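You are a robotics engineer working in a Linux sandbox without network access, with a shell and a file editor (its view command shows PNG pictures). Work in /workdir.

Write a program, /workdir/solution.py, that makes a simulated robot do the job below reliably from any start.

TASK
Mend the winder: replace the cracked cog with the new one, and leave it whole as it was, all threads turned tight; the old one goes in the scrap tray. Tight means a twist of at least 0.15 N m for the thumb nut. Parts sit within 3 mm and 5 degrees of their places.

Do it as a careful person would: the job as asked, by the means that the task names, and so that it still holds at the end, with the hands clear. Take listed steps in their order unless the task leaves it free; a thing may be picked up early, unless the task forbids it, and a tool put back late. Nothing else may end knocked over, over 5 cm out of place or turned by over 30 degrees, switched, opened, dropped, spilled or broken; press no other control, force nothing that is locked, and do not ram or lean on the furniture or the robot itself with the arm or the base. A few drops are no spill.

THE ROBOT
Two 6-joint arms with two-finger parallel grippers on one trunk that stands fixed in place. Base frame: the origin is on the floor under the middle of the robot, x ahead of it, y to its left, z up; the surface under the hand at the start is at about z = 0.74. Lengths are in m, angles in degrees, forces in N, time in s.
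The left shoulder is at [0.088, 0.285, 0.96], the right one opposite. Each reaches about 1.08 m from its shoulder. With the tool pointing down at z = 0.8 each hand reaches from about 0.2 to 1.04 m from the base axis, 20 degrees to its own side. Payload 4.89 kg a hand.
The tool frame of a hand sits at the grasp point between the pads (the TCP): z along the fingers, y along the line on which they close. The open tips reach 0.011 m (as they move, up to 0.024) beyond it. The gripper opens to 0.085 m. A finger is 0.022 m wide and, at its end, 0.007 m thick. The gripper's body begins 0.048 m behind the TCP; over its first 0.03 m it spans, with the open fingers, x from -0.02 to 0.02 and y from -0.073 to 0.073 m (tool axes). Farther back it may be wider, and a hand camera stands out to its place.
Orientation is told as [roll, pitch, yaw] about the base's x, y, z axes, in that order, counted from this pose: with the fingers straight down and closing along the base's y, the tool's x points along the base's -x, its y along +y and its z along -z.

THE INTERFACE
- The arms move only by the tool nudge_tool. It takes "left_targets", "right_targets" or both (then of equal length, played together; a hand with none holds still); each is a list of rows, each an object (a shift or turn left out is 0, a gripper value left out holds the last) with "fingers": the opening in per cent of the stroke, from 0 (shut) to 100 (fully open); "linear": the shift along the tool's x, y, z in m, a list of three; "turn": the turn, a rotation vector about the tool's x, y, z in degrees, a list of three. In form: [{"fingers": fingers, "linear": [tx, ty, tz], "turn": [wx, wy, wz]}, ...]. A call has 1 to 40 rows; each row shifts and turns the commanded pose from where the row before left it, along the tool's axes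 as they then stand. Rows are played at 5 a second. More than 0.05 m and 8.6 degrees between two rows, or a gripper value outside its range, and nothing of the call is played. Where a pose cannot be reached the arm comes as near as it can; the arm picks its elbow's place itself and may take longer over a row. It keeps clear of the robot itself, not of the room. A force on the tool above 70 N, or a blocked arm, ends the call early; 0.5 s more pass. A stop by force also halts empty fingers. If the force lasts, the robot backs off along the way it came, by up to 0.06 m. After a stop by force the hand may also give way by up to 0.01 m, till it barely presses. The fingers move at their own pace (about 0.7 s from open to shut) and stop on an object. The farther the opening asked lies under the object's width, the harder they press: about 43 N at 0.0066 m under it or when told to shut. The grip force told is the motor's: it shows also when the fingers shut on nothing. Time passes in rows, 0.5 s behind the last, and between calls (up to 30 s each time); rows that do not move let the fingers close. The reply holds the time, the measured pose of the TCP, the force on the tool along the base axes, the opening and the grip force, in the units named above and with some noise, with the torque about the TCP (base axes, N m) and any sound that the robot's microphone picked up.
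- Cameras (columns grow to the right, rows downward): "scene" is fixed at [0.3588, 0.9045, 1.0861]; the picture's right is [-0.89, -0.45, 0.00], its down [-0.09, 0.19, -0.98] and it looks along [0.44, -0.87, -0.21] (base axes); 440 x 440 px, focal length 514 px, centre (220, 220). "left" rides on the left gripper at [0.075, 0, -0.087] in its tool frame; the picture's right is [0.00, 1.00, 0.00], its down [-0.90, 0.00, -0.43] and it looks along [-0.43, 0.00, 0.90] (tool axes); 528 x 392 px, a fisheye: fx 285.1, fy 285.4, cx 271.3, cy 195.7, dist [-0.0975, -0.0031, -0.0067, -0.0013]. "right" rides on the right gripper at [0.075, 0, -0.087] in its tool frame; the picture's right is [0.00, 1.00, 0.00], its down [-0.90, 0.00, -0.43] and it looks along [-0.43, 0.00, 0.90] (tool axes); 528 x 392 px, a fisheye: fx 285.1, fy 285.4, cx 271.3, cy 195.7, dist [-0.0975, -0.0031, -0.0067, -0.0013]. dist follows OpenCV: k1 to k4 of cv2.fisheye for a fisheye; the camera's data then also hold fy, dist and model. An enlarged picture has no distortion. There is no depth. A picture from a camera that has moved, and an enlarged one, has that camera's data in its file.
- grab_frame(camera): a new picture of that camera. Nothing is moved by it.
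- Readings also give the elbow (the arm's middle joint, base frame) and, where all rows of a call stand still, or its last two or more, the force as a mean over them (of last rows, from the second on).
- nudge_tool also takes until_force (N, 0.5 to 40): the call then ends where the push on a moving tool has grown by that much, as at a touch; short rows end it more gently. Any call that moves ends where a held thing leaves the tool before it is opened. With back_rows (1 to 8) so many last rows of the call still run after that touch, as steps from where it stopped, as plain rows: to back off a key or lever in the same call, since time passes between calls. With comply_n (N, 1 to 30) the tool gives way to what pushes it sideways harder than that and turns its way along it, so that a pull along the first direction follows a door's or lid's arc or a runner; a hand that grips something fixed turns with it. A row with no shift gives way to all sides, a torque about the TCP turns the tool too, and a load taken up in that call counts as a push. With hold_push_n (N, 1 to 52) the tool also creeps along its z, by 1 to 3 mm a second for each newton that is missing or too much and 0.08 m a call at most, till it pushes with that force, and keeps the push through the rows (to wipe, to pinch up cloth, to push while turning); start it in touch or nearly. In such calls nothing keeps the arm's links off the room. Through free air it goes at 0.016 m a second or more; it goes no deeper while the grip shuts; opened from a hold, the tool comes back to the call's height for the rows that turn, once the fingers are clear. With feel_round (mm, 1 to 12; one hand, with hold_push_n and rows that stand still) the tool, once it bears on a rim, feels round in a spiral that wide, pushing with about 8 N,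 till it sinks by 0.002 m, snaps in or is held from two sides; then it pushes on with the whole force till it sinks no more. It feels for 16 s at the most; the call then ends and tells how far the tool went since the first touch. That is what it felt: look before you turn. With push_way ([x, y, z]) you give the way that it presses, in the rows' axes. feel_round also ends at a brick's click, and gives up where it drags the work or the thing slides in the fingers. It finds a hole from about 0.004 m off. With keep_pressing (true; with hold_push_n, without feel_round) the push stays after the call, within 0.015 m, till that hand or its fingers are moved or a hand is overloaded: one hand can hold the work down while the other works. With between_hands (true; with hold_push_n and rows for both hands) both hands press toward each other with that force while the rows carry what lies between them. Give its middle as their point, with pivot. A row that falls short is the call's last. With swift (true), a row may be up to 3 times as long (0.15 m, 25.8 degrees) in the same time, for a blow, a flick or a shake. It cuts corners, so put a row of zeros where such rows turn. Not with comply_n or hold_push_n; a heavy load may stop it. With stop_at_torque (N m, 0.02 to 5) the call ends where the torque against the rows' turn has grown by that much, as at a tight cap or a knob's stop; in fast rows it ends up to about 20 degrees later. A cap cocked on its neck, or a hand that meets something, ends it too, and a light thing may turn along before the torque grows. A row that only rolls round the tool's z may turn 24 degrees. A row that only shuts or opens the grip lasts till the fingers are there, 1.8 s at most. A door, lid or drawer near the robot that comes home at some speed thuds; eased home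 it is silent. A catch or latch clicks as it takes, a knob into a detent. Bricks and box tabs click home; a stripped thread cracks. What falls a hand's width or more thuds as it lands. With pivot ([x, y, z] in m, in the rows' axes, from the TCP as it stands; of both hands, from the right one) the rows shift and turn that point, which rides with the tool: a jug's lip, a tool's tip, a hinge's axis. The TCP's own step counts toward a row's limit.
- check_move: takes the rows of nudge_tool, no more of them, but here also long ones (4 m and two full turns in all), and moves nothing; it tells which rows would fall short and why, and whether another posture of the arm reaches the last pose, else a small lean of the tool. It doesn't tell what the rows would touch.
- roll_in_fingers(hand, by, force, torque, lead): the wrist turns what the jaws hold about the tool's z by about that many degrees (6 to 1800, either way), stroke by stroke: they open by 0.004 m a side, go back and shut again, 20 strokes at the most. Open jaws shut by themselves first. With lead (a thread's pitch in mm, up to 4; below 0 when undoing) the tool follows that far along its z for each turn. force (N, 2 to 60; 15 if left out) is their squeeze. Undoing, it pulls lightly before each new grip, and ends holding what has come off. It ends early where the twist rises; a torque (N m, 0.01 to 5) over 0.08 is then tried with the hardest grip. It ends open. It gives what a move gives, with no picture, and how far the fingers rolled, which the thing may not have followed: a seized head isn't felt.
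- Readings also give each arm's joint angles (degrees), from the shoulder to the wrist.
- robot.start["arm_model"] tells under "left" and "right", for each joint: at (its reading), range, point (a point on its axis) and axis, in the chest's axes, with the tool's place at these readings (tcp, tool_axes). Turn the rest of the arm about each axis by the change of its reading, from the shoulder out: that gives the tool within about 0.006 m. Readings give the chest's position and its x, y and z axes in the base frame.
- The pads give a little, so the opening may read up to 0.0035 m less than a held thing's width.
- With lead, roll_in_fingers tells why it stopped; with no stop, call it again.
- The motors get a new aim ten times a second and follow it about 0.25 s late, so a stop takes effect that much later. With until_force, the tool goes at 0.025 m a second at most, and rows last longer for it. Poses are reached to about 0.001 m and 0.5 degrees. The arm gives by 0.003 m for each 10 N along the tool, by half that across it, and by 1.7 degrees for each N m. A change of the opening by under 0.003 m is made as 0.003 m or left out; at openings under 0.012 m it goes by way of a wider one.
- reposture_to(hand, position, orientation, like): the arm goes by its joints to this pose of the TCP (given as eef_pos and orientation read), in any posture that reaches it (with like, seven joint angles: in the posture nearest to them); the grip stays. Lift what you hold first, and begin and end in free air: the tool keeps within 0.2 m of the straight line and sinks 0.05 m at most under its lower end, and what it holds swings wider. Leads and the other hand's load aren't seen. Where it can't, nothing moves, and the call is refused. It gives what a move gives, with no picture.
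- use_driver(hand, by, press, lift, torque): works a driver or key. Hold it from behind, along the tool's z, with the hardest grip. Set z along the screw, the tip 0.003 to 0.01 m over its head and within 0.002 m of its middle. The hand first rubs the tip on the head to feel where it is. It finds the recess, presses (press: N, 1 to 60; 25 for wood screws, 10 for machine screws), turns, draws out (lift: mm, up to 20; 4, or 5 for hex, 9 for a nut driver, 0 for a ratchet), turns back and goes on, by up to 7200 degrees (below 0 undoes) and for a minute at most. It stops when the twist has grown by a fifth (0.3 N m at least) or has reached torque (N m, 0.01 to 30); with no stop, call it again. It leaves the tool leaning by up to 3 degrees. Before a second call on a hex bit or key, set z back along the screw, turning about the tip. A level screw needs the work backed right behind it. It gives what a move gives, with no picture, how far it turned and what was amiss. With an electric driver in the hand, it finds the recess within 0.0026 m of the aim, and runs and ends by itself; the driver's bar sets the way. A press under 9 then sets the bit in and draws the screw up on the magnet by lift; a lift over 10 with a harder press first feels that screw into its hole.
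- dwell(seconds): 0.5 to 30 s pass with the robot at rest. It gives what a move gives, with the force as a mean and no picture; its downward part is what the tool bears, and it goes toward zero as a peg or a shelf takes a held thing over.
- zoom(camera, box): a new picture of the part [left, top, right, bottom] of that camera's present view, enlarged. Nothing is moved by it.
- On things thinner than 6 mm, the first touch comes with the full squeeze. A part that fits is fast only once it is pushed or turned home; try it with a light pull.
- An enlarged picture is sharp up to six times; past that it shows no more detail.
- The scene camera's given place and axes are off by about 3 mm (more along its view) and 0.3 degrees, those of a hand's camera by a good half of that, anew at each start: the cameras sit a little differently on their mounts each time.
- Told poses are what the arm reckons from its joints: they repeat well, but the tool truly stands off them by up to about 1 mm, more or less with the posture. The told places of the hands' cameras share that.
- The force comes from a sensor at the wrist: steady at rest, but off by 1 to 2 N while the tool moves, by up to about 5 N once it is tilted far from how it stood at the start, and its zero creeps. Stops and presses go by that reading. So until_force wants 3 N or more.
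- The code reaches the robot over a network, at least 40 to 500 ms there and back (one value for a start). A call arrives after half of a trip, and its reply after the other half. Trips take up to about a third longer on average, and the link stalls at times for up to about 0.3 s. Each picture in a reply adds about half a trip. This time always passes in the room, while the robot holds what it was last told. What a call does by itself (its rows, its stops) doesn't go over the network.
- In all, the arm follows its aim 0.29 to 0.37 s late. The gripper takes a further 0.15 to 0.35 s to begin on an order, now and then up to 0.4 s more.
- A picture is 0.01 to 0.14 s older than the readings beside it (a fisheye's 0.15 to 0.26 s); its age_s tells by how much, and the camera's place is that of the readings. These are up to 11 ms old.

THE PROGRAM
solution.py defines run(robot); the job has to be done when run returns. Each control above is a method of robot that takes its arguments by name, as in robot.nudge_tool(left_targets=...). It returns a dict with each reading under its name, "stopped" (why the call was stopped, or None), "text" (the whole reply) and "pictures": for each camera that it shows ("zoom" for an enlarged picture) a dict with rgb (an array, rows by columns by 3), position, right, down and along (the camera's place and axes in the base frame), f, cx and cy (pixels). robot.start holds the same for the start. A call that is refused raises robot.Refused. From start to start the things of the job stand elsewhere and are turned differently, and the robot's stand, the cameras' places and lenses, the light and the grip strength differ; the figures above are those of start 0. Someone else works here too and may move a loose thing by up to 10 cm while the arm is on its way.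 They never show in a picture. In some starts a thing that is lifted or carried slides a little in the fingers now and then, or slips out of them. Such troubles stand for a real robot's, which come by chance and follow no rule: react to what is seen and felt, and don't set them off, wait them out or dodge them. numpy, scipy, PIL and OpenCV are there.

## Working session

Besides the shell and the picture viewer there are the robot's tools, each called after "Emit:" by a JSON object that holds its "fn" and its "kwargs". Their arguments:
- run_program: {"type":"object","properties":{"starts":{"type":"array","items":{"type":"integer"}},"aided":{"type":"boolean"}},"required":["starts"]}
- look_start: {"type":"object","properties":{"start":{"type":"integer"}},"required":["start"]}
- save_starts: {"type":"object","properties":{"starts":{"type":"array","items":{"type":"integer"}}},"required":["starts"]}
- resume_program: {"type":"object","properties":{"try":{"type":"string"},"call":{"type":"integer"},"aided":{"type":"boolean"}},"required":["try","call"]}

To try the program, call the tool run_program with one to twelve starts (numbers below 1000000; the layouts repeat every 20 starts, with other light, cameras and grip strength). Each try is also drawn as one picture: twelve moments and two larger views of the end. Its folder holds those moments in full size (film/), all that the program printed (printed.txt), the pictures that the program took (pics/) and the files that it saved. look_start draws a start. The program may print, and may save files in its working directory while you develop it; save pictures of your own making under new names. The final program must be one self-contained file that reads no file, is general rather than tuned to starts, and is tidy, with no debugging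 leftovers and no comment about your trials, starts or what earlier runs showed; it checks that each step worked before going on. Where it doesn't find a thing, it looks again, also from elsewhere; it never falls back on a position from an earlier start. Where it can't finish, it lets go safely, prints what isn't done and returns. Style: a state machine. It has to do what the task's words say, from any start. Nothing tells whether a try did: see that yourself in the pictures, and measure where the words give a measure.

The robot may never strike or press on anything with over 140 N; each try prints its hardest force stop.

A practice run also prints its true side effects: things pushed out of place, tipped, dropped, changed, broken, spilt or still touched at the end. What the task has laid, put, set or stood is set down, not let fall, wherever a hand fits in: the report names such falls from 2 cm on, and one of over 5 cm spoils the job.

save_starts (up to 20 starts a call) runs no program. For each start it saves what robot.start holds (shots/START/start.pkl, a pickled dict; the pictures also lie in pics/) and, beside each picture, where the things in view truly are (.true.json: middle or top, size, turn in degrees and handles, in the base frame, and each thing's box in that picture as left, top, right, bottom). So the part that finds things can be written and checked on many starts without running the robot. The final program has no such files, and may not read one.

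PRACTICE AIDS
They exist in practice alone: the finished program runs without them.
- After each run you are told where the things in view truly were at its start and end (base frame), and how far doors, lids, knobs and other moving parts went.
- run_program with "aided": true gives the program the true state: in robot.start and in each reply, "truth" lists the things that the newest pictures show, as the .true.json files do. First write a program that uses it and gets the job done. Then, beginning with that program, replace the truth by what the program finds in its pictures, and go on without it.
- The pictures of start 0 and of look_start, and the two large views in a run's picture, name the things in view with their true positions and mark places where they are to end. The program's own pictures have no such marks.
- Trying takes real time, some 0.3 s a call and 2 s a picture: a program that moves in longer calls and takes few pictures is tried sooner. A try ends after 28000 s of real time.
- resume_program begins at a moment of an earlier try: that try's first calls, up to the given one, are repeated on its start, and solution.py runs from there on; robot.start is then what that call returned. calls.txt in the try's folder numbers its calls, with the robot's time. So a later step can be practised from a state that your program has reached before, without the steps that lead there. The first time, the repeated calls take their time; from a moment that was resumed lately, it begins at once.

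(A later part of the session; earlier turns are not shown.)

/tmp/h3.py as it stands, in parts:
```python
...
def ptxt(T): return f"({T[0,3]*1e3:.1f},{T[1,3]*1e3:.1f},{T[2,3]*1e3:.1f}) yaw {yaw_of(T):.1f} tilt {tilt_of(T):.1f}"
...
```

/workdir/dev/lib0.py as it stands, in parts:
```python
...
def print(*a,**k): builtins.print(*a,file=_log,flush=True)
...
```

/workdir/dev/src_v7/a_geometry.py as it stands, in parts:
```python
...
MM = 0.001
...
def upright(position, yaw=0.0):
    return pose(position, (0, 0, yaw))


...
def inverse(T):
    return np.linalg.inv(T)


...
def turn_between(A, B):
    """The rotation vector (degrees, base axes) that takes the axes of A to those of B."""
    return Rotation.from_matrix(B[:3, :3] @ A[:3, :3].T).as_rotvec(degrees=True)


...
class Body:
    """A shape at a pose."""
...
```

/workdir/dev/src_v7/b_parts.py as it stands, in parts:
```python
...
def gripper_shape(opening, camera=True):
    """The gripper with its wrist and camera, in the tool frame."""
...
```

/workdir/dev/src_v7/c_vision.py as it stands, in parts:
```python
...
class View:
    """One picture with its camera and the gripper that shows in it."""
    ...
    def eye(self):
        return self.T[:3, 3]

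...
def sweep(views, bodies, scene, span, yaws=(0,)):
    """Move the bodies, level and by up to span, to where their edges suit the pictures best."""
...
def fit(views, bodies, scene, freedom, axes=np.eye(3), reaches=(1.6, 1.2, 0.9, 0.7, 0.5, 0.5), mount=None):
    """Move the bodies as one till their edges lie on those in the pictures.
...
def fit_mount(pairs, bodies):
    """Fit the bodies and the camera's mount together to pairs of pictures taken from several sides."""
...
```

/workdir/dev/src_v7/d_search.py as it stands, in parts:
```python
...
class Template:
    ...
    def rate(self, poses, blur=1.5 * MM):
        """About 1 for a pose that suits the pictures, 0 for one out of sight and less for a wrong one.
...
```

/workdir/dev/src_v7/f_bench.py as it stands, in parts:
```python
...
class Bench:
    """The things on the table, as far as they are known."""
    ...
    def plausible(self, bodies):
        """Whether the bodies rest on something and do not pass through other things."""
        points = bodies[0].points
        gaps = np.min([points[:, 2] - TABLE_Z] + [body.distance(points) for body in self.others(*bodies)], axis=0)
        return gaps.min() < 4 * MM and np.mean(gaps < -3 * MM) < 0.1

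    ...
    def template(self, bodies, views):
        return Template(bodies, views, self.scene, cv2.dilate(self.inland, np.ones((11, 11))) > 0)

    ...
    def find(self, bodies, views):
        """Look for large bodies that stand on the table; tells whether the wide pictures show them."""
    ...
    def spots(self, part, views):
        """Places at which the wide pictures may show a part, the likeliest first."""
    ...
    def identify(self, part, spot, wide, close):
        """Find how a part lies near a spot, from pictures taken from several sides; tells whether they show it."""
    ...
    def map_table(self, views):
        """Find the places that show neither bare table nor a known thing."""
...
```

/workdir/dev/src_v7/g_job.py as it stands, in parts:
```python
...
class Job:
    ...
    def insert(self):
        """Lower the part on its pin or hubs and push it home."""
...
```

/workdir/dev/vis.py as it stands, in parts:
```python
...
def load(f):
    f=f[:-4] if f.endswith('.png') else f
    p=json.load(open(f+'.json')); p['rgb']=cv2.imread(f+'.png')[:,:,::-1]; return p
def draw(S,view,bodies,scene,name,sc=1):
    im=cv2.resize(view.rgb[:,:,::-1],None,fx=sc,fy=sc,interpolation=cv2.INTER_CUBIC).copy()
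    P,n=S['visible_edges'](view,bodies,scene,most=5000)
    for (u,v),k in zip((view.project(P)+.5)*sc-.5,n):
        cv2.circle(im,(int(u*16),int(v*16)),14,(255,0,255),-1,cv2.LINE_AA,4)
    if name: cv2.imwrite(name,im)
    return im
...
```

Emit:
{"fn": "run_program", "kwargs": {"starts": [56,57,58,59,60,61,62,63,64,65,66,67]}}

```text
start 56: the program ran to its end; ended at 1042 s after 507 calls; force stops 0; side effects: none; picture: runs/033_start56/film.png
truly, at the start (base frame, m): large gear middle [0.65, 0.14, 0.785], turned -90.0 degrees; cog middle [0.497, -0.062, 0.761], turned -28.0 degrees; gear cover middle [0.65, 0.11, 0.78], turned -90.0 degrees; yarn core middle [0.65, 0.062, 0.841], turned -90.0 degrees; thumb nut middle [0.65, 0.217, 0.79], turned -90.0 degrees; thumb nut middle [0.65, 0.004, 0.79], turned -90.0 degrees; crank middle [0.65, 0.157, 0.819], turned -90.0 degrees; scrap top [0.614, -0.145, 0.744], turned -15.0 degrees; scrap tray middle [0.614, -0.145, 0.752], turned -15.0 degrees; winder base middle [0.653, 0.093, 0.811], turned -90.0 degrees
truly, at the end (base frame, m): large gear middle [0.649, 0.14, 0.785], turned -90.0 degrees; gear cover middle [0.65, 0.111, 0.78], turned -90.0 degrees; yarn core middle [0.65, 0.062, 0.841], turned -90.0 degrees; thumb nut middle [0.649, 0.217, 0.79], turned 55.0 degrees; thumb nut middle [0.649, 0.004, 0.79], turned 54.0 degrees; crank middle [0.649, 0.158, 0.819], turned -91.0 degrees; cracked cog middle [0.613, -0.146, 0.765], turned -90.0 degrees; scrap top [0.614, -0.145, 0.744], turned -15.0 degrees
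The right nut is tightened to 0.24 N m.
The left nut is tightened to 0.24 N m.
The winder is mended and the old cog is in the scrap tray.

start 57: the program ran to its end; ended at 1048 s after 513 calls; force stops 0; side effects: none; picture: runs/033_start57/film.png
truly, at the start (base frame, m): large gear middle [0.7, 0.29, 0.785], turned -90.0 degrees; cog middle [0.759, -0.009, 0.761], turned 104.0 degrees; gear cover middle [0.7, 0.26, 0.78], turned -90.0 degrees; yarn core middle [0.7, 0.212, 0.841], turned -90.0 degrees; thumb nut middle [0.7, 0.367, 0.79], turned -90.0 degrees; thumb nut middle [0.7, 0.154, 0.79], turned -90.0 degrees; crank middle [0.7, 0.307, 0.819], turned -90.0 degrees; cracked cog middle [0.7, 0.212, 0.785], turned -90.0 degrees; scrap top [0.648, 0.009, 0.744], turned 77.0 degrees; scrap tray middle [0.648, 0.009, 0.752], turned 77.0 degrees; winder base middle [0.703, 0.243, 0.811], turned -90.0 degrees
truly, at the end (base frame, m): large gear middle [0.699, 0.29, 0.785], turned -90.0 degrees; cog middle [0.698, 0.212, 0.785], turned 111.0 degrees; gear cover middle [0.698, 0.26, 0.78], turned -90.0 degrees; yarn core middle [0.699, 0.212, 0.841], turned -90.0 degrees; thumb nut middle [0.699, 0.367, 0.79], turned 83.0 degrees; thumb nut middle [0.698, 0.154, 0.79], turned 63.0 degrees; crank middle [0.699, 0.307, 0.819], turned -91.0 degrees; cracked cog middle [0.647, 0.01, 0.765], turned -90.0 degrees; scrap top [0.648, 0.009, 0.744], turned 77.0 degrees
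Looking for the crank again.
The right nut is tightened to 0.24 N m.
The left nut is tightened to 0.24 N m.
The winder is mended and the old cog is in the scrap tray.

start 58: the program ran to its end; ended at 1073 s after 497 calls; force stops 0; side effects: none; picture: runs/033_start58/film.png
truly, at the start (base frame, m): large gear middle [0.7, 0.14, 0.785], turned -90.0 degrees; cog middle [0.72, -0.113, 0.761], turned -129.0 degrees; gear cover middle [0.7, 0.11, 0.78], turned -90.0 degrees; yarn core middle [0.7, 0.062, 0.841], turned -90.0 degrees; thumb nut middle [0.7, 0.217, 0.79], turned -90.0 degrees; thumb nut middle [0.7, 0.004, 0.79], turned -90.0 degrees; crank middle [0.7, 0.157, 0.819], turned -90.0 degrees; cracked cog middle [0.7, 0.062, 0.785], turned -90.0 degrees; scrap top [0.641, -0.23, 0.744], turned -78.0 degrees; scrap tray middle [0.641, -0.23, 0.752], turned -78.0 degrees; winder base middle [0.703, 0.093, 0.811], turned -90.0 degrees; leaflet middle [1.02, 0.021, 0.873], turned -75.0 degrees
truly, at the end (base frame, m): large gear middle [0.7, 0.14, 0.785], turned -90.0 degrees; cog middle [0.699, 0.062, 0.785], turned -136.0 degrees; gear cover middle [0.7, 0.111, 0.78], turned -90.0 degrees; yarn core middle [0.7, 0.061, 0.841], turned -90.0 degrees; thumb nut middle [0.7, 0.217, 0.79], turned 53.0 degrees; thumb nut middle [0.699, 0.004, 0.79], turned 63.0 degrees; crank middle [0.7, 0.157, 0.819], turned -91.0 degrees; cracked cog middle [0.64, -0.23, 0.765], turned -90.0 degrees; scrap top [0.641, -0.23, 0.744], turned -78.0 degrees
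The right nut is tightened to 0.24 N m.
The left nut is tightened to 0.21 N m.
The winder is mended and the old cog is in the scrap tray.

start 59: the program ran to its end; ended at 1181 s after 475 calls; force stops 0; side effects: none; picture: runs/033_start59/film.png
truly, at the start (base frame, m): large gear middle [0.65, 0.29, 0.785], turned -90.0 degrees; cog middle [0.527, 0.119, 0.761], turned -41.0 degrees; gear cover middle [0.65, 0.26, 0.78], turned -90.0 degrees; yarn core middle [0.65, 0.212, 0.841], turned -90.0 degrees; thumb nut middle [0.65, 0.367, 0.79], turned -90.0 degrees; thumb nut middle [0.65, 0.154, 0.79], turned -90.0 degrees; crank middle [0.65, 0.307, 0.819], turned -90.0 degrees; cracked cog middle [0.65, 0.212, 0.785], turned -90.0 degrees; scrap top [0.639, -0.103, 0.744], turned 164.0 degrees; scrap tray middle [0.639, -0.103, 0.752], turned 164.0 degrees; leaflet middle [0.896, 0.359, 0.873], turned -77.0 degrees; winder base middle [0.653, 0.243, 0.811], turned -90.0 degrees
truly, at the end (base frame, m): large gear middle [0.648, 0.29, 0.785], turned -90.0 degrees; cog middle [0.648, 0.212, 0.785], turned -45.0 degrees; gear cover middle [0.648, 0.26, 0.78], turned -90.0 degrees; yarn core middle [0.648, 0.212, 0.841], turned -90.0 degrees; thumb nut middle [0.647, 0.367, 0.79], turned 65.0 degrees; thumb nut middle [0.648, 0.154, 0.79], turned 59.0 degrees; crank middle [0.648, 0.307, 0.819], turned -90.0 degrees; cracked cog middle [0.639, -0.104, 0.765], turned -90.0 degrees; scrap top [0.639, -0.103, 0.744], turned 164.0 degrees
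The right nut is tightened to 0.24 N m.
The left nut is tightened to 0.24 N m.
The winder is mended and the old cog is in the scrap tray.

start 60: the program ran to its end; ended at 504 s after 227 calls; force stops 0; side effects: none; picture: runs/033_start60/film.png
truly, at the start (base frame, m): large gear middle [0.7, 0.29, 0.785], turned -90.0 degrees; cog middle [0.569, 0.103, 0.761], turned -102.0 degrees; gear cover middle [0.7, 0.261, 0.78], turned -90.0 degrees; yarn core middle [0.7, 0.212, 0.841], turned -90.0 degrees; thumb nut middle [0.7, 0.367, 0.79], turned -90.0 degrees; thumb nut middle [0.7, 0.154, 0.79], turned -90.0 degrees; crank middle [0.7, 0.308, 0.819], turned -90.0 degrees; scrap top [0.738, -0.049, 0.744], turned -56.0 degrees; scrap tray middle [0.738, -0.049, 0.752], turned -56.0 degrees; winder base middle [0.703, 0.243, 0.811], turned -90.0 degrees
truly, at the end (base frame, m): large gear middle [0.7, 0.29, 0.785], turned -90.0 degrees; cog middle [0.569, 0.103, 0.761], turned -102.0 degrees; gear cover middle [0.7, 0.261, 0.78], turned -90.0 degrees; yarn core middle [0.7, 0.212, 0.841], turned -90.0 degrees; thumb nut middle [0.7, 0.367, 0.79], turned -90.0 degrees; thumb nut middle [0.7, 0.154, 0.79], turned -90.0 degrees; crank middle [0.7, 0.308, 0.819], turned -90.0 degrees; scrap top [0.738, -0.049, 0.744], turned -56.0 degrees
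Looking for the new cog again.
Stopped, because the new cog was not found. Not done: take off the crank, take off the core, take off the left nut, take off the right nut, take off the cover, scrap the old cog, fit the new cog, fit the cover, fit the right nut, fit the left nut, fit the core, fit the crank.

start 61: the program ran to its end; ended at 1124 s after 488 calls; force stops 0; side effects: none; picture: runs/033_start61/film.png
truly, at the start (base frame, m): large gear middle [0.65, 0.19, 0.785], turned -90.0 degrees; cog middle [0.541, -0.012, 0.761], turned -110.0 degrees; gear cover middle [0.65, 0.16, 0.78], turned -90.0 degrees; yarn core middle [0.65, 0.112, 0.841], turned -90.0 degrees; thumb nut middle [0.65, 0.267, 0.79], turned -90.0 degrees; thumb nut middle [0.65, 0.054, 0.79], turned -90.0 degrees; crank middle [0.65, 0.207, 0.819], turned -90.0 degrees; cracked cog middle [0.65, 0.112, 0.785], turned -90.0 degrees; scrap top [0.675, -0.082, 0.744], turned 101.0 degrees; scrap tray middle [0.675, -0.082, 0.752], turned 101.0 degrees; winder base middle [0.653, 0.143, 0.811], turned -90.0 degrees; leaflet middle [0.864, 0.023, 0.873], turned -90.0 degrees
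truly, at the end (base frame, m): large gear middle [0.649, 0.19, 0.785], turned -90.0 degrees; cog middle [0.649, 0.112, 0.785], turned -105.0 degrees; gear cover middle [0.649, 0.16, 0.78], turned -90.0 degrees; yarn core middle [0.649, 0.112, 0.841], turned -90.0 degrees; thumb nut middle [0.649, 0.267, 0.79], turned 58.0 degrees; thumb nut middle [0.649, 0.054, 0.79], turned 54.0 degrees; crank middle [0.65, 0.207, 0.819], turned -90.0 degrees; cracked cog middle [0.674, -0.082, 0.765], turned -90.0 degrees; scrap top [0.675, -0.082, 0.744], turned 101.0 degrees
The right nut is tightened to 0.24 N m.
The left nut is tightened to 0.24 N m.
The winder is mended and the old cog is in the scrap tray.

start 62: the program ran to its end; ended at 1166 s after 503 calls; force stops 0; side effects: none; picture: runs/033_start62/film.png
truly, at the start (base frame, m): large gear middle [0.65, 0.14, 0.785], turned -90.0 degrees; cog middle [0.482, 0.136, 0.761], turned -85.0 degrees; gear cover middle [0.65, 0.11, 0.78], turned -90.0 degrees; yarn core middle [0.65, 0.062, 0.841], turned -90.0 degrees; thumb nut middle [0.65, 0.217, 0.79], turned -90.0 degrees; thumb nut middle [0.65, 0.004, 0.79], turned -90.0 degrees; crank middle [0.65, 0.157, 0.819], turned -90.0 degrees; cracked cog middle [0.65, 0.062, 0.785], turned -90.0 degrees; scrap top [0.674, -0.224, 0.744], turned -120.0 degrees; winder base middle [0.653, 0.093, 0.811], turned -90.0 degrees; scrap tray middle [0.674, -0.224, 0.752], turned -120.0 degrees; leaflet middle [0.929, 0.202, 0.873], turned -89.0 degrees
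truly, at the end (base frame, m): large gear middle [0.65, 0.14, 0.785], turned -90.0 degrees; cog middle [0.649, 0.062, 0.785], turned -90.0 degrees; gear cover middle [0.65, 0.111, 0.78], turned -90.0 degrees; yarn core middle [0.649, 0.062, 0.841], turned -90.0 degrees; thumb nut middle [0.65, 0.217, 0.79], turned 61.0 degrees; thumb nut middle [0.649, 0.004, 0.79], turned 57.0 degrees; crank middle [0.65, 0.157, 0.819], turned -92.0 degrees; cracked cog middle [0.674, -0.223, 0.765], turned -91.0 degrees; scrap top [0.674, -0.224, 0.744], turned -120.0 degrees
The right nut is tightened to 0.24 N m.
The left nut slipped out of the fingers.
Looking for the left nut again.
The left nut is tightened to 0.24 N m.
The winder is mended and the old cog is in the scrap tray.

start 63: the program ran to its end; ended at 1411 s after 605 calls; force stops 0; side effects: none; picture: runs/033_start63/film.png
truly, at the start (base frame, m): large gear middle [0.75, 0.29, 0.785], turned -90.0 degrees; cog middle [0.751, 0.012, 0.761], turned 106.0 degrees; gear cover middle [0.75, 0.261, 0.78], turned -90.0 degrees; yarn core middle [0.75, 0.212, 0.841], turned -90.0 degrees; thumb nut middle [0.75, 0.367, 0.79], turned -90.0 degrees; thumb nut middle [0.75, 0.154, 0.79], turned -90.0 degrees; crank middle [0.75, 0.308, 0.819], turned -90.0 degrees; scrap top [0.86, -0.079, 0.744], turned -73.0 degrees; winder base middle [0.753, 0.243, 0.811], turned -90.0 degrees; scrap tray middle [0.86, -0.079, 0.752], turned -73.0 degrees
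truly, at the end (base frame, m): large gear middle [0.749, 0.29, 0.785], turned -90.0 degrees; gear cover middle [0.749, 0.261, 0.78], turned -90.0 degrees; yarn core middle [0.749, 0.212, 0.841], turned -90.0 degrees; thumb nut middle [0.749, 0.367, 0.79], turned 33.0 degrees; thumb nut middle [0.749, 0.154, 0.79], turned 61.0 degrees; crank middle [0.749, 0.307, 0.819], turned -91.0 degrees; cracked cog middle [0.859, -0.079, 0.765], turned -90.0 degrees; scrap top [0.861, -0.079, 0.744], turned -73.0 degrees
The crank slipped out of the fingers.
Looking for the crank again.
The cover slipped out of the fingers.
Looking for the cover again.
The right nut is tightened to 0.24 N m.
The left nut slipped out of the fingers.
Looking for the left nut again.
The left nut is tightened to 0.24 N m.
The winder is mended and the old cog is in the scrap tray.

start 64: the program ran to its end; ended at 1022 s after 477 calls; force stops 0; side effects: none; picture: runs/033_start64/film.png
truly, at the start (base frame, m): large gear middle [0.75, 0.14, 0.785], turned -90.0 degrees; cog middle [0.681, -0.099, 0.761], turned -5.0 degrees; gear cover middle [0.75, 0.11, 0.78], turned -90.0 degrees; yarn core middle [0.75, 0.062, 0.841], turned -90.0 degrees; thumb nut middle [0.75, 0.217, 0.79], turned -90.0 degrees; thumb nut middle [0.75, 0.004, 0.79], turned -90.0 degrees; crank middle [0.75, 0.157, 0.819], turned -90.0 degrees; scrap top [0.652, -0.225, 0.744], turned -109.0 degrees; scrap tray middle [0.652, -0.225, 0.752], turned -109.0 degrees; winder base middle [0.753, 0.093, 0.811], turned -90.0 degrees; leaflet middle [1.027, 0.213, 0.873], turned -75.0 degrees
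truly, at the end (base frame, m): large gear middle [0.749, 0.139, 0.785], turned -90.0 degrees; gear cover middle [0.749, 0.109, 0.78], turned -90.0 degrees; yarn core middle [0.749, 0.061, 0.841], turned -90.0 degrees; thumb nut middle [0.75, 0.216, 0.79], turned 63.0 degrees; thumb nut middle [0.748, 0.003, 0.79], turned -116.0 degrees; crank middle [0.749, 0.157, 0.819], turned -90.0 degrees; cracked cog middle [0.652, -0.225, 0.765], turned -90.0 degrees; scrap top [0.652, -0.225, 0.744], turned -109.0 degrees
The right nut is tightened to 0.24 N m.
The left nut is tightened to 0.24 N m.
The winder is mended and the old cog is in the scrap tray.

start 65: the program ran to its end; ended at 1257 s after 549 calls; force stops 0; side effects: none; picture: runs/033_start65/film.png
truly, at the start (base frame, m): large gear middle [0.7, 0.29, 0.785], turned -90.0 degrees; cog middle [0.729, -0.019, 0.761], turned -164.0 degrees; gear cover middle [0.7, 0.26, 0.78], turned -90.0 degrees; yarn core middle [0.7, 0.212, 0.841], turned -90.0 degrees; thumb nut middle [0.7, 0.367, 0.79], turned -90.0 degrees; thumb nut middle [0.7, 0.154, 0.79], turned -90.0 degrees; crank middle [0.7, 0.307, 0.819], turned -90.0 degrees; scrap top [0.598, 0.014, 0.744], turned -165.0 degrees; scrap tray middle [0.598, 0.014, 0.752], turned -165.0 degrees; winder base middle [0.703, 0.243, 0.811], turned -90.0 degrees; leaflet middle [0.895, 0.113, 0.873], turned -89.0 degrees
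truly, at the end (base frame, m): large gear middle [0.699, 0.29, 0.785], turned -90.0 degrees; cog middle [0.699, 0.212, 0.785], turned -165.0 degrees; gear cover middle [0.7, 0.26, 0.78], turned -90.0 degrees; yarn core middle [0.699, 0.211, 0.841], turned -90.0 degrees; thumb nut middle [0.699, 0.367, 0.79], turned -120.0 degrees; thumb nut middle [0.699, 0.154, 0.79], turned 58.0 degrees; crank middle [0.699, 0.307, 0.819], turned -90.0 degrees; cracked cog middle [0.597, 0.014, 0.765], turned -76.0 degrees; scrap top [0.598, 0.014, 0.744], turned -165.0 degrees
Looking for the cover again.
The right nut is tightened to 0.24 N m.
The left nut is tightened to 0.21 N m.
The winder is mended and the old cog is in the scrap tray.

start 66: the program ran to its end; ended at 1177 s after 544 calls; force stops 0; side effects: none; picture: runs/033_start66/film.png
truly, at the start (base frame, m): large gear middle [0.65, 0.14, 0.785], turned -90.0 degrees; cog middle [0.496, 0.054, 0.761], turned -61.0 degrees; gear cover middle [0.65, 0.11, 0.78], turned -90.0 degrees; yarn core middle [0.65, 0.062, 0.841], turned -90.0 degrees; thumb nut middle [0.65, 0.217, 0.79], turned -90.0 degrees; thumb nut middle [0.65, 0.004, 0.79], turned -90.0 degrees; crank middle [0.65, 0.157, 0.819], turned -90.0 degrees; cracked cog middle [0.65, 0.062, 0.785], turned -90.0 degrees; scrap top [0.626, -0.198, 0.744], turned 147.0 degrees; scrap tray middle [0.626, -0.198, 0.752], turned 147.0 degrees; winder base middle [0.653, 0.093, 0.811], turned -90.0 degrees
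truly, at the end (base frame, m): large gear middle [0.649, 0.139, 0.785], turned -90.0 degrees; cog middle [0.649, 0.061, 0.785], turned -62.0 degrees; gear cover middle [0.649, 0.11, 0.78], turned -90.0 degrees; yarn core middle [0.649, 0.061, 0.841], turned -90.0 degrees; thumb nut middle [0.65, 0.216, 0.79], turned 51.0 degrees; thumb nut middle [0.648, 0.003, 0.79], turned 54.0 degrees; crank middle [0.65, 0.157, 0.819], turned -90.0 degrees; cracked cog middle [0.626, -0.197, 0.765], turned -90.0 degrees; scrap top [0.626, -0.198, 0.744], turned 147.0 degrees
The crank slipped out of the fingers.
Looking for the crank again.
The right nut is tightened to 0.24 N m.
The left nut is tightened to 0.21 N m.
The winder is mended and the old cog is in the scrap tray.

start 67: the program ran to its end; ended at 1130 s after 552 calls; force stops 0; side effects: none; picture: runs/033_start67/film.png
truly, at the start (base frame, m): large gear middle [0.7, 0.09, 0.785], turned -90.0 degrees; cog middle [0.6, -0.173, 0.761], turned -151.0 degrees; gear cover middle [0.7, 0.06, 0.78], turned -90.0 degrees; yarn core middle [0.7, 0.012, 0.841], turned -90.0 degrees; thumb nut middle [0.7, 0.167, 0.79], turned -90.0 degrees; thumb nut middle [0.7, -0.046, 0.79], turned -90.0 degrees; crank middle [0.7, 0.107, 0.819], turned -90.0 degrees; scrap top [0.769, -0.297, 0.744], turned -90.0 degrees; scrap tray middle [0.769, -0.297, 0.752], turned -90.0 degrees; winder base middle [0.703, 0.043, 0.811], turned -90.0 degrees
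truly, at the end (base frame, m): large gear middle [0.699, 0.089, 0.785], turned -90.0 degrees; gear cover middle [0.7, 0.06, 0.78], turned -90.0 degrees; yarn core middle [0.699, 0.011, 0.841], turned -90.0 degrees; thumb nut middle [0.7, 0.167, 0.79], turned 54.0 degrees; thumb nut middle [0.699, -0.046, 0.79], turned 60.0 degrees; crank middle [0.699, 0.107, 0.819], turned -90.0 degrees; cracked cog middle [0.767, -0.296, 0.765], turned -89.0 degrees; scrap top [0.769, -0.297, 0.744], turned -90.0 degrees
The cover slipped out of the fingers.
Looking for the cover again.
The right nut is tightened to 0.24 N m.
The left nut is tightened to 0.24 N m.
The winder is mended and the old cog is in the scrap tray.
```

```bash
cd /workdir && ls runs/033_start60 runs/033_start60/pics | head -40; ls runs/033_start60/pics | wc -l; head -60 runs/033_start60/calls.txt | cut -c1-160; cat dev/mont.py; cat /tmp/snap.py
```

```text
runs/033_start60:
calls.txt
film
film.png
pics
printed.txt
solution.py

runs/033_start60/pics:
000_left.json
000_left.png
000_right.json
000_right.png
000_scene.json
000_scene.png
006_left.json
006_left.png
009_left.json
009_left.png
011_left.json
011_left.png
013_left.json
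013_left.png
016_left.json
016_left.png
018_left.json
018_left.png
019_zoom.json
019_zoom.png
022_left.json
022_left.png
023_zoom.json
023_zoom.png
025_left.json
025_left.png
026_zoom.json
026_zoom.png
029_left.json
029_left.png
030_zoom.json
290
1 1.6 s nudge_tool
2 6.3 s nudge_tool
3 7.8 s nudge_tool
4 10.9 s nudge_tool
5 11.0 s grab_frame
6 13.8 s nudge_tool
7 13.8 s grab_frame
8 15.7 s nudge_tool
9 15.7 s grab_frame
10 18.4 s nudge_tool
11 18.5 s grab_frame
12 36.7 s nudge_tool
13 36.8 s grab_frame
14 40.5 s nudge_tool
15 40.5 s grab_frame
16 40.6 s zoom
17 44.1 s nudge_tool
18 44.2 s grab_frame
19 44.3 s zoom
20 48.7 s nudge_tool
21 48.8 s grab_frame
22 48.8 s zoom
23 68.8 s nudge_tool
24 68.8 s grab_frame
25 68.9 s zoom
26 72.5 s nudge_tool
27 72.6 s grab_frame
28 72.6 s zoom
29 76.2 s nudge_tool
30 76.3 s grab_frame
31 76.3 s zoom
32 96.4 s nudge_tool
33 96.5 s grab_frame
34 96.5 s zoom
35 100.1 s nudge_tool
36 100.2 s grab_frame
37 100.2 s zoom
38 103.9 s nudge_tool
39 103.9 s grab_frame
40 104.0 s zoom
41 116.4 s nudge_tool
42 116.5 s grab_frame
43 116.6 s zoom
44 120.2 s nudge_tool
45 120.2 s grab_frame
46 120.3 s zoom
47 123.9 s nudge_tool
48 123.9 s grab_frame
49 124.0 s zoom
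50 131.5 s nudge_tool
51 131.6 s grab_frame
52 131.7 s zoom
53 132.9 s nudge_tool
54 132.9 s grab_frame
55 133.0 s zoom
56 134.6 s nudge_tool
57 134.7 s grab_frame
58 134.7 s zoom
59 140.9 s nudge_tool
60 141.0 s grab_frame
import sys,cv2,numpy as np
out=sys.argv[1]; n=int(sys.argv[2]); sc=float(sys.argv[3]); fs=sys.argv[4:]
ims=[cv2.imread(f) for f in fs]
h=max(i.shape[0] for i in ims); w=max(i.shape[1] for i in ims)
a=[]
for f,i in zip(fs,ims):
    b=np.zeros((h,w,3),np.uint8); b[:i.shape[0],:i.shape[1]]=i
    b=cv2.resize(b,None,fx=sc,fy=sc,interpolation=cv2.INTER_AREA if sc<1 else cv2.INTER_CUBIC)
    cv2.putText(b,f.split('/')[-1][:-4],(3,12),cv2.FONT_HERSHEY_SIMPLEX,0.45,(0,255,255),1); a.append(b)
while len(a)%n: a.append(np.zeros_like(a[0]))
cv2.imwrite(out,np.vstack([np.hstack(a[i:i+n]) for i in range(0,len(a),n)]))
import sys,zlib; sys.path.insert(0,'/tmp')
from h3 import *
_z=open('dev/src/z_dev.py').read(); DEV={}
exec(_z[_z.index('def restore'):_z.index('def _jobrun')])
class R: pass
def job_at(run,call):
    d=pickle.load(open(f'runs/{run}/snaps.pkl','rb'))[call]; r=R(); r.start=d['start']; j=Job(r); restore(j,d); return j
```

View /workdir/runs/033_start60/film.png

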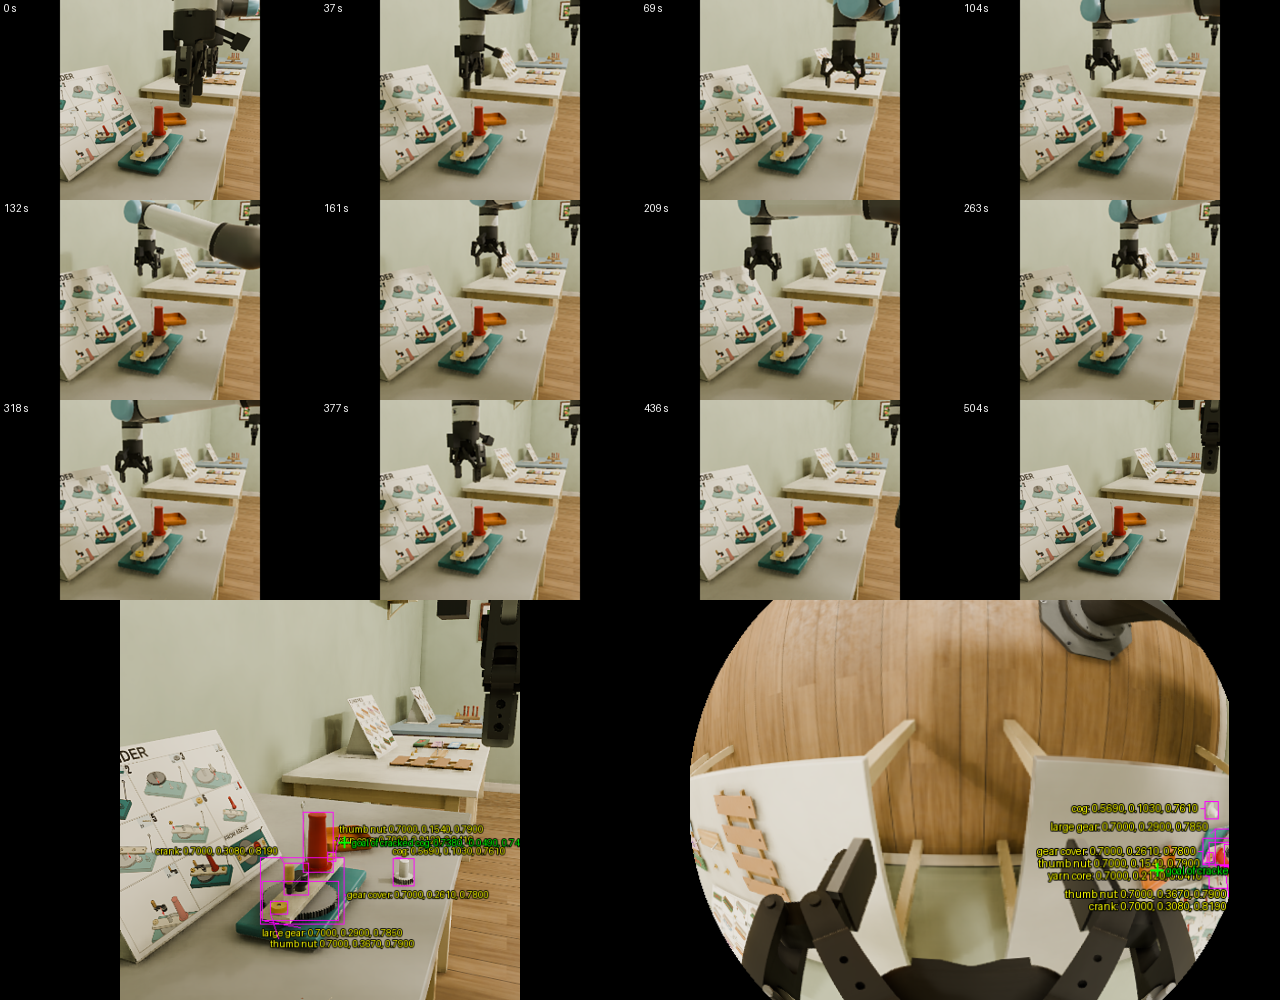

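```bash
cd /workdir && P=runs/033_start60/pics && ls $P/*.png | sed -n 4,28p | xargs python3 dev/mont.py /tmp/m.png 5 0.6; cat /tmp/h3.py | head -40
```

```text
import sys,time; sys.path.insert(0,'dev')
from vis import *
exec(source('abcdefg')); S=globals()
np.set_printoptions(precision=2,suppress=True,linewidth=200)
def ptxt(T): return f"({T[0,3]*1e3:.1f},{T[1,3]*1e3:.1f},{T[2,3]*1e3:.1f}) yaw {yaw_of(T):.1f} tilt {tilt_of(T):.1f}"
def case(run,k,name):
    V=[pic(S,f'runs/{run}/p{i:03d}') for i in range(k,k+6)]
    b,allb=V[0][1],V[0][2]; return b,allb[name],[v[0] for v in V[::2]],[v[0] for v in V[1::2]],V[0][3]
if __name__=='__main__':
  ims=[]
  for run,k,name,spot in (('020_start2',29,'core',(484.09,46.86,722.6)),('020_start16',63,'core',(565.55,72.16,759.33)),('020_start11',151,'crank',(631.43,136.06,740.6))):
    b,p,W,C,d=case(run,k,name); spot=np.array(spot)*1e-3
    G=b.guesses(p,spot,W); t=b.template([p],W); scene=b.others(p); best=(0,None)
    for T in G[:6]:
        p.T=T; s0=ptxt(T); m0=p.middle*1e3
        sweep(C,[p],scene,5*MM); r1=fit(C,[p],scene,[3,3,3,8,8,8],reaches=(4,3,2,1.4)); s1=ptxt(p.T)
        p.T=T; r2=fit(C,[p],scene,[8,8,8,15,15,15],reaches=(8,7,6,5,4,4,3,3,2,1.4,1,.7))
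        print(name,f'{t.rate(T[None])[0]:.2f}',m0,s0,'->',f'{r1:.2f}',s1,'|',f'{r2:.2f}',ptxt(p.T),f'{t.rate(p.T[None])[0]:.2f}')
        if r2>best[0]: best=(r2,p.T)
    p.T=best[1]; ims.append(np.hstack([cv2.resize(draw(S,v,[p],scene,None),(480,480)) for v in C]))
  cv2.imwrite('/tmp/m.png',np.vstack(ims))
```

View /tmp/m.png

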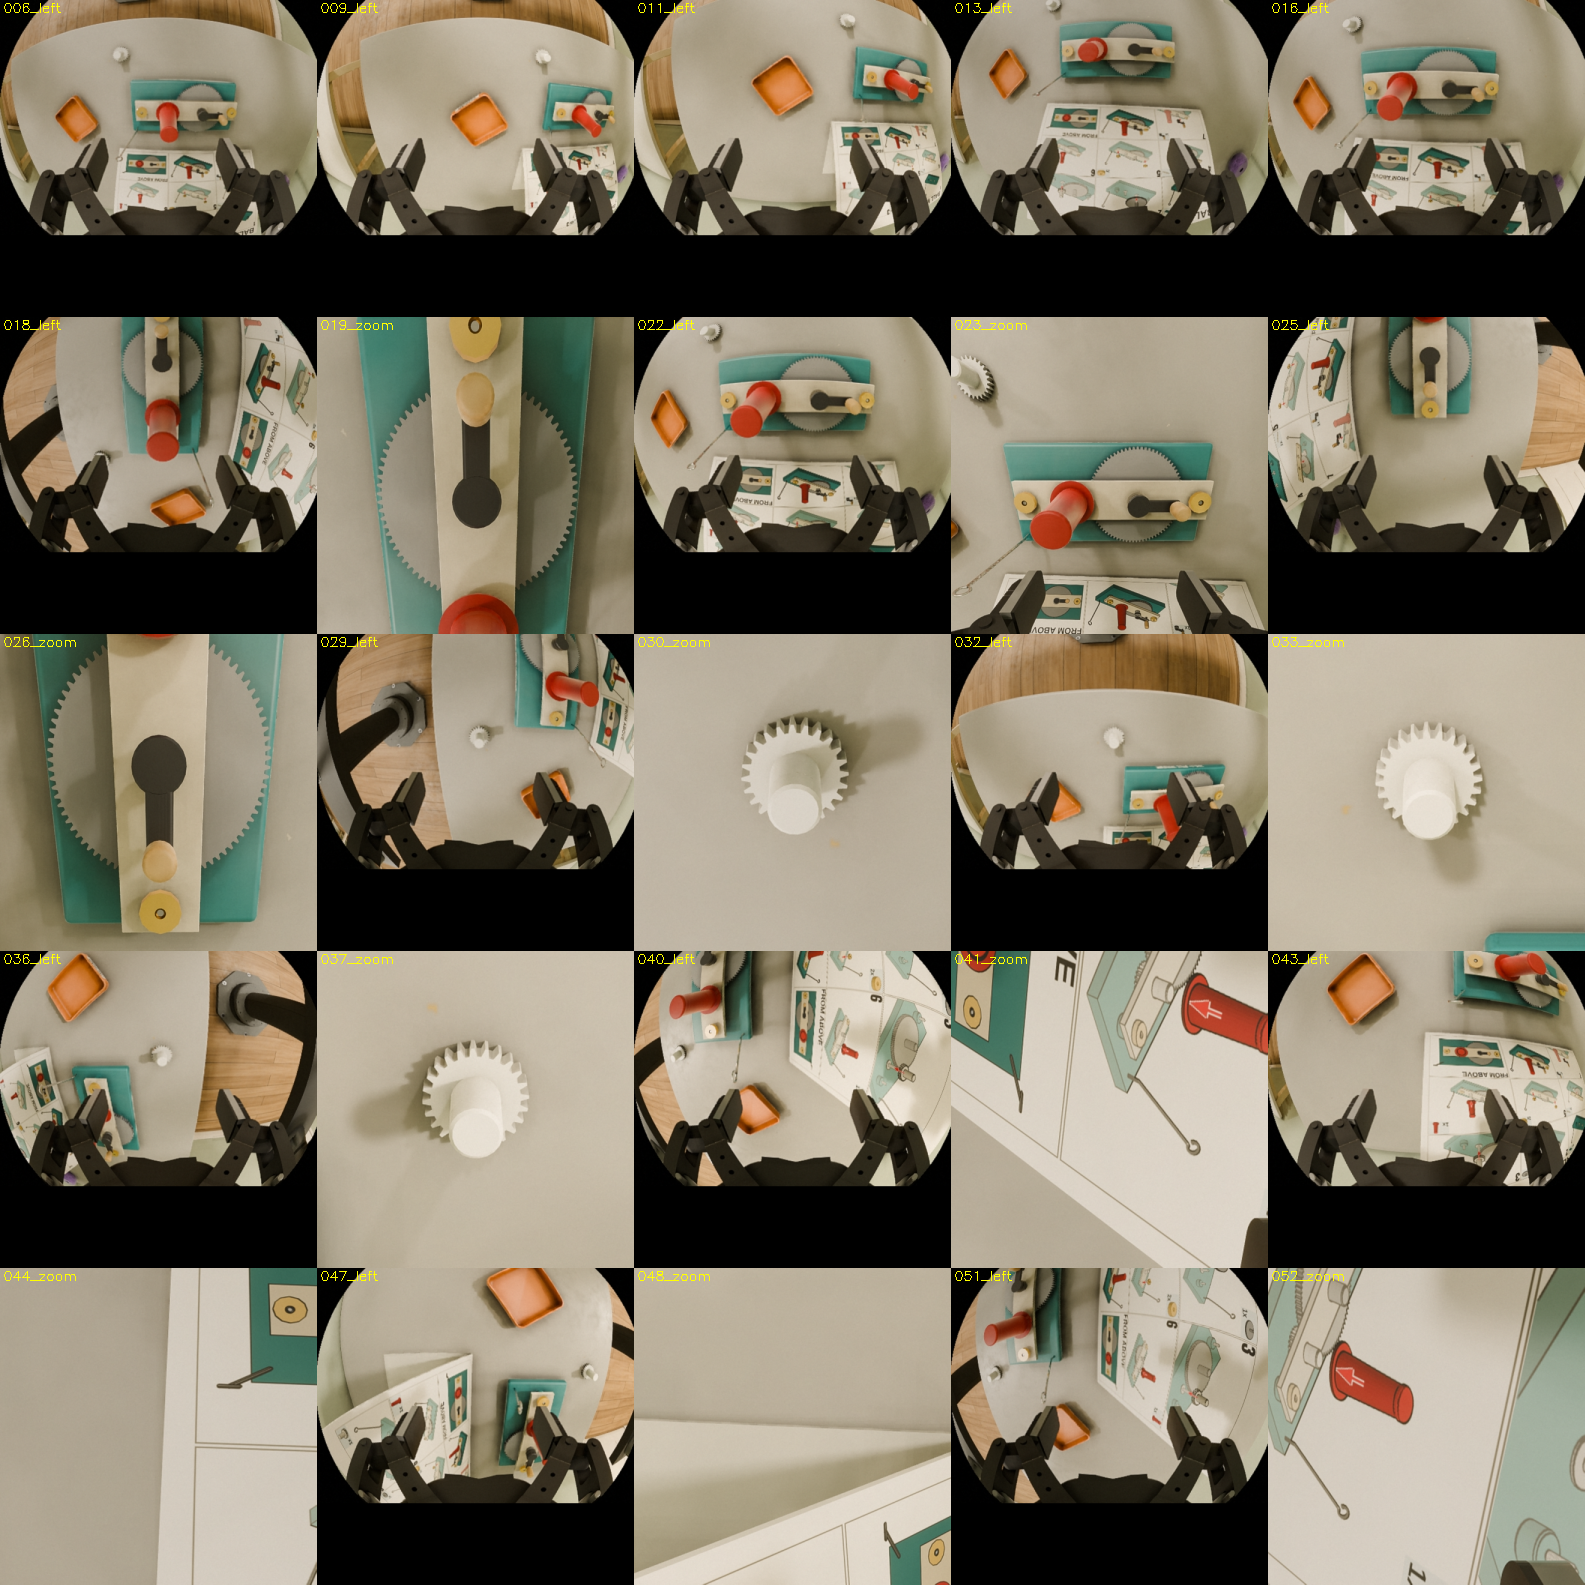

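```bash
cd /workdir && cat runs/033_start60/pics/029_left.json | head -c 700; echo; cat runs/033_start60/pics/000_left.json | head -c 700; echo; cat dev/vis.py
```

```text
{"position": [0.5695, 0.2158, 1.0468], "right": [1.0, -0.0012, -0.0001], "down": [-0.001, -0.9038, 0.4278], "along": [-0.0007, -0.4278, -0.9038], "f": 285.1, "cx": 271.3, "cy": 195.7, "fy": 285.4, "dist": [-0.0975, -0.0031, -0.0067, -0.0013], "model": "fisheye", "age_s": 0.201}
{"position": [0.444, 0.4982, 1.0998], "right": [-0.0011, 1.0, 0.0001], "down": [0.9021, 0.001, 0.4316], "along": [0.4316, 0.0005, -0.9021], "f": 285.1, "cx": 271.3, "cy": 195.7, "fy": 285.4, "dist": [-0.0975, -0.0031, -0.0067, -0.0013], "model": "fisheye", "age_s": 0.182}
import json,glob,sys,os,pickle
import numpy as np,cv2
def source(names='abc'):
    return ''.join(open(f).read() for f in sorted(glob.glob('/workdir/dev/src/[%s]_*.py'%names)))
def load(f):
    f=f[:-4] if f.endswith('.png') else f
    p=json.load(open(f+'.json')); p['rgb']=cv2.imread(f+'.png')[:,:,::-1]; return p
def draw(S,view,bodies,scene,name,sc=1):
    im=cv2.resize(view.rgb[:,:,::-1],None,fx=sc,fy=sc,interpolation=cv2.INTER_CUBIC).copy()
    P,n=S['visible_edges'](view,bodies,scene,most=5000)
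    for (u,v),k in zip((view.project(P)+.5)*sc-.5,n):
        cv2.circle(im,(int(u*16),int(v*16)),14,(255,0,255),-1,cv2.LINE_AA,4)
    if name: cv2.imwrite(name,im)
    return im
def tool_of(p):
    from scipy.spatial.transform import Rotation
    T=np.eye(4); T[:3,:3]=Rotation.from_euler('xyz',p['ori'],degrees=True).as_matrix()@np.diag([-1,1,-1]); T[:3,3]=p['pos']; return T
def mkview(S,f,M=np.eye(4)):
    p=load(f); v=S['View'](p,M,S['Body']('g',S['gripper_shape'](round(p['w'],3),False),tool_of(p))); v.truth=p.get('truth'); return v
def true_bodies(S,s):
    tr=json.load(open(f'/workdir/out/sv{s}/truth.json')); up=S['upright']; Body=S['Body']
    W=up([*tr['gear cover']['centre'][:2],0.74])
    def B(n,sh,y,z): return Body(n,sh,W@S['pose']([0,y*1e-3,z*1e-3]))
    bs=[B('base',S['BASE'],0,0),B('gear',S['GEAR'],30,24),B('old',S['cog_shape']('yellow'),-48.4,24),B('cover',S['COVER'],0,36),B('n1',S['NUT'],106.5,45),B('n2',S['NUT'],-106.5,45),B('core',S['CORE'],-48.4,54),B('crank',S['CRANK'],30,55)]
    bs.append(Body('new',S['cog_shape']('white'),up([*tr['cog']['centre'][:2],0.74],tr['cog']['yaw']+90)))
    bs.append(Body('tray',S['TRAY'],up([*tr['scrap tray']['centre'][:2],0.74],tr['scrap tray']['yaw'])))
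    return {b.name:b for b in bs},tr
def pic(S,f):
    """a logged picture: view, bodies dict, record"""
    d=pickle.load(open(f+'.pkl','rb')); V=S['View']; v=V.__new__(V); v.__dict__.update(d['view']); v.rgb=np.ascontiguousarray(cv2.imread(f+'.png')[:,:,::-1])
    v._slopes={}; v._hsv=None; v.tag=os.path.basename(f); v.gripper=S['Body']('g',S['gripper_shape'](round(d['w'],3),False),d['tool'])
    b=S['Bench'](); allb={x.name:x for x in [b.base,b.gear,b.tray,b.leaflet,*b.parts.values()]}
    for n,(T,seated) in d['scene'].items():
        n={'base':'winder'}.get(n,n); allb[n].T=T; b.scene.append(allb[n])
        if seated is not None: allb[n].seated=seated
    return v,b,allb,d
```

```bash
cd /workdir && cat > /tmp/rp.py <<'E'
"""replay the survey of a final run from its saved pictures"""
import sys; sys.path.insert(0,'/tmp')
from h3 import *
def views_of(run):
    fs=sorted(f for f in glob.glob(f'runs/{run}/pics/*.png') if '000_' not in f); return fs
CAM=np.eye(4); CAM[:3]=np.array([[0,1,0],[-.9026,0,-.4305],[-.4305,0,.9026],[.075,0,-.087]]).T
def mk(f,M=np.eye(4),tool=None):
    p=load(f); v=View(p,M); v.tag=os.path.basename(f)
    if tool is None: tool=v.told@inverse(CAM)
    v.gripper=Body('g',gripper_shape(.085,False),tool); return v
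def survey(run):
    fs=views_of(run); b=Bench(); V=[mk(f) for f in fs[:4]]
    for bodies in (b.winder,[b.leaflet],[b.tray]): print(bodies[0].name,b.find(bodies,V),ptxt(bodies[0].T))
    b.map_table(V); pairs=[]
    for k in (5,7,9):
        w=mk(fs[k]); pairs.append([w,mk(fs[k+1],tool=w.gripper.T)])
    print('mount share',fit_mount(pairs,b.winder),ptxt(b.base.T)); M=inverse(pairs[0][0].told)@pairs[0][0].T
    print('mount',M[:3,3]*1e3,turn_between(np.eye(4),M))
    return b,V,M,fs
def triple(fs,k,M):
    W=[mk(fs[k+2*i],M) for i in range(3)]; return W,[mk(fs[k+2*i+1],M,W[i].gripper.T) for i in range(3)]
E
cat > /tmp/k20.py <<'E'
import sys; sys.path.insert(0,'/tmp')
from rp import *
b,V,M,fs=survey('033_start60'); p=b.parts['new cog']; p.T=b.tray.T
sp=b.spots(p,V); print(np.array(sp)*1e3)
W,C=triple(fs,11,M)
_ev=evidence
def evidence(views,body,scene):
    r=_ev(views,body,scene); print('  ev',np.array(r),ptxt(body.T),b.template([p],W).rate(body.T[None]),b.plausible([body])); return r
import h3; h3.evidence=evidence
print(b.identify(p,sp[0],W,C),ptxt(p.T))
p.T=upright((.569,.103,.74),-102); sweep(C,[p],b.scene,5*MM,np.arange(-7.5,7,2.5)); print(fit(C,[p],b.scene,[2,2,2,5,5,5]),ptxt(p.T)); evidence(C,p,b.scene)
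t=b.template([p],W)
cv2.imwrite('/tmp/m.png',np.vstack([np.hstack([draw(S,v,[p],b.scene,None) for v in C]),np.hstack([cv2.cvtColor(((m['white']+1)*127).astype(np.uint8),cv2.COLOR_GRAY2BGR) for m in t.maps])]))
E
python3 /tmp/k20.py
```

```text
winder True (699.5,258.7,740.0) yaw -0.2 tilt 0.0
leaflet True (841.1,283.9,744.0) yaw -2.3 tilt 60.0
tray True (738.0,-46.8,740.0) yaw -56.2 tilt 0.0
mount share 0.757851482242442 (700.2,260.3,740.0) yaw -0.6 tilt 0.0
mount [ 0.9   1.55 -2.75] [-0.01 -0.3   0.46]
[[ 568.52  100.55  764.58]
 [ 903.51   75.46  762.04]
 [ 948.76   77.77  756.88]
 [ 845.99 -685.88  759.02]
 [ 817.78 -626.98  792.2 ]
 [ 495.39 -105.49  757.14]]
  ev [84.8  0.4] (571.2,102.8,740.3) yaw 2.0 tilt 2.5 [0.5] True
  ev [33.9   0.34] (571.4,103.1,739.9) yaw 8.4 tilt 3.2 [0.49] True
  ev [34.5   0.34] (571.4,102.8,740.0) yaw -4.2 tilt 2.8 [0.46] True
  ev [76.5   0.39] (571.2,102.9,740.1) yaw 47.0 tilt 2.1 [0.44] True
  ev [24.5   0.33] (571.3,103.2,739.7) yaw 53.6 tilt 2.8 [0.46] True
  ev [29.8   0.34] (571.5,102.4,739.4) yaw 42.1 tilt 2.4 [0.42] True
  ev [63.4   0.38] (569.3,100.7,739.9) yaw 24.5 tilt 1.5 [0.47] True
  ev [104.8    0.42] (569.5,101.1,740.1) yaw 31.7 tilt 0.8 [0.46] True
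  ev [103.18   0.42] (569.7,101.2,739.8) yaw 17.3 tilt 0.4 [0.47] True
  ev [6.4  0.31] (568.0,105.2,746.3) yaw -147.8 tilt 0.3 [0.43] False
  ev [-14.3    0.28] (568.1,106.2,745.0) yaw -143.8 tilt 1.5 [0.41] False
  ev [-49.3    0.24] (568.1,105.5,747.5) yaw -154.5 tilt 0.3 [0.45] False
False (738.0,-46.8,740.0) yaw -56.2 tilt 0.0
0.40973871733966744 (568.1,102.8,739.9) yaw -102.7 tilt 0.2
  ev [89.4   0.41] (568.1,102.8,739.9) yaw -102.7 tilt 0.2 [0.46] True
```

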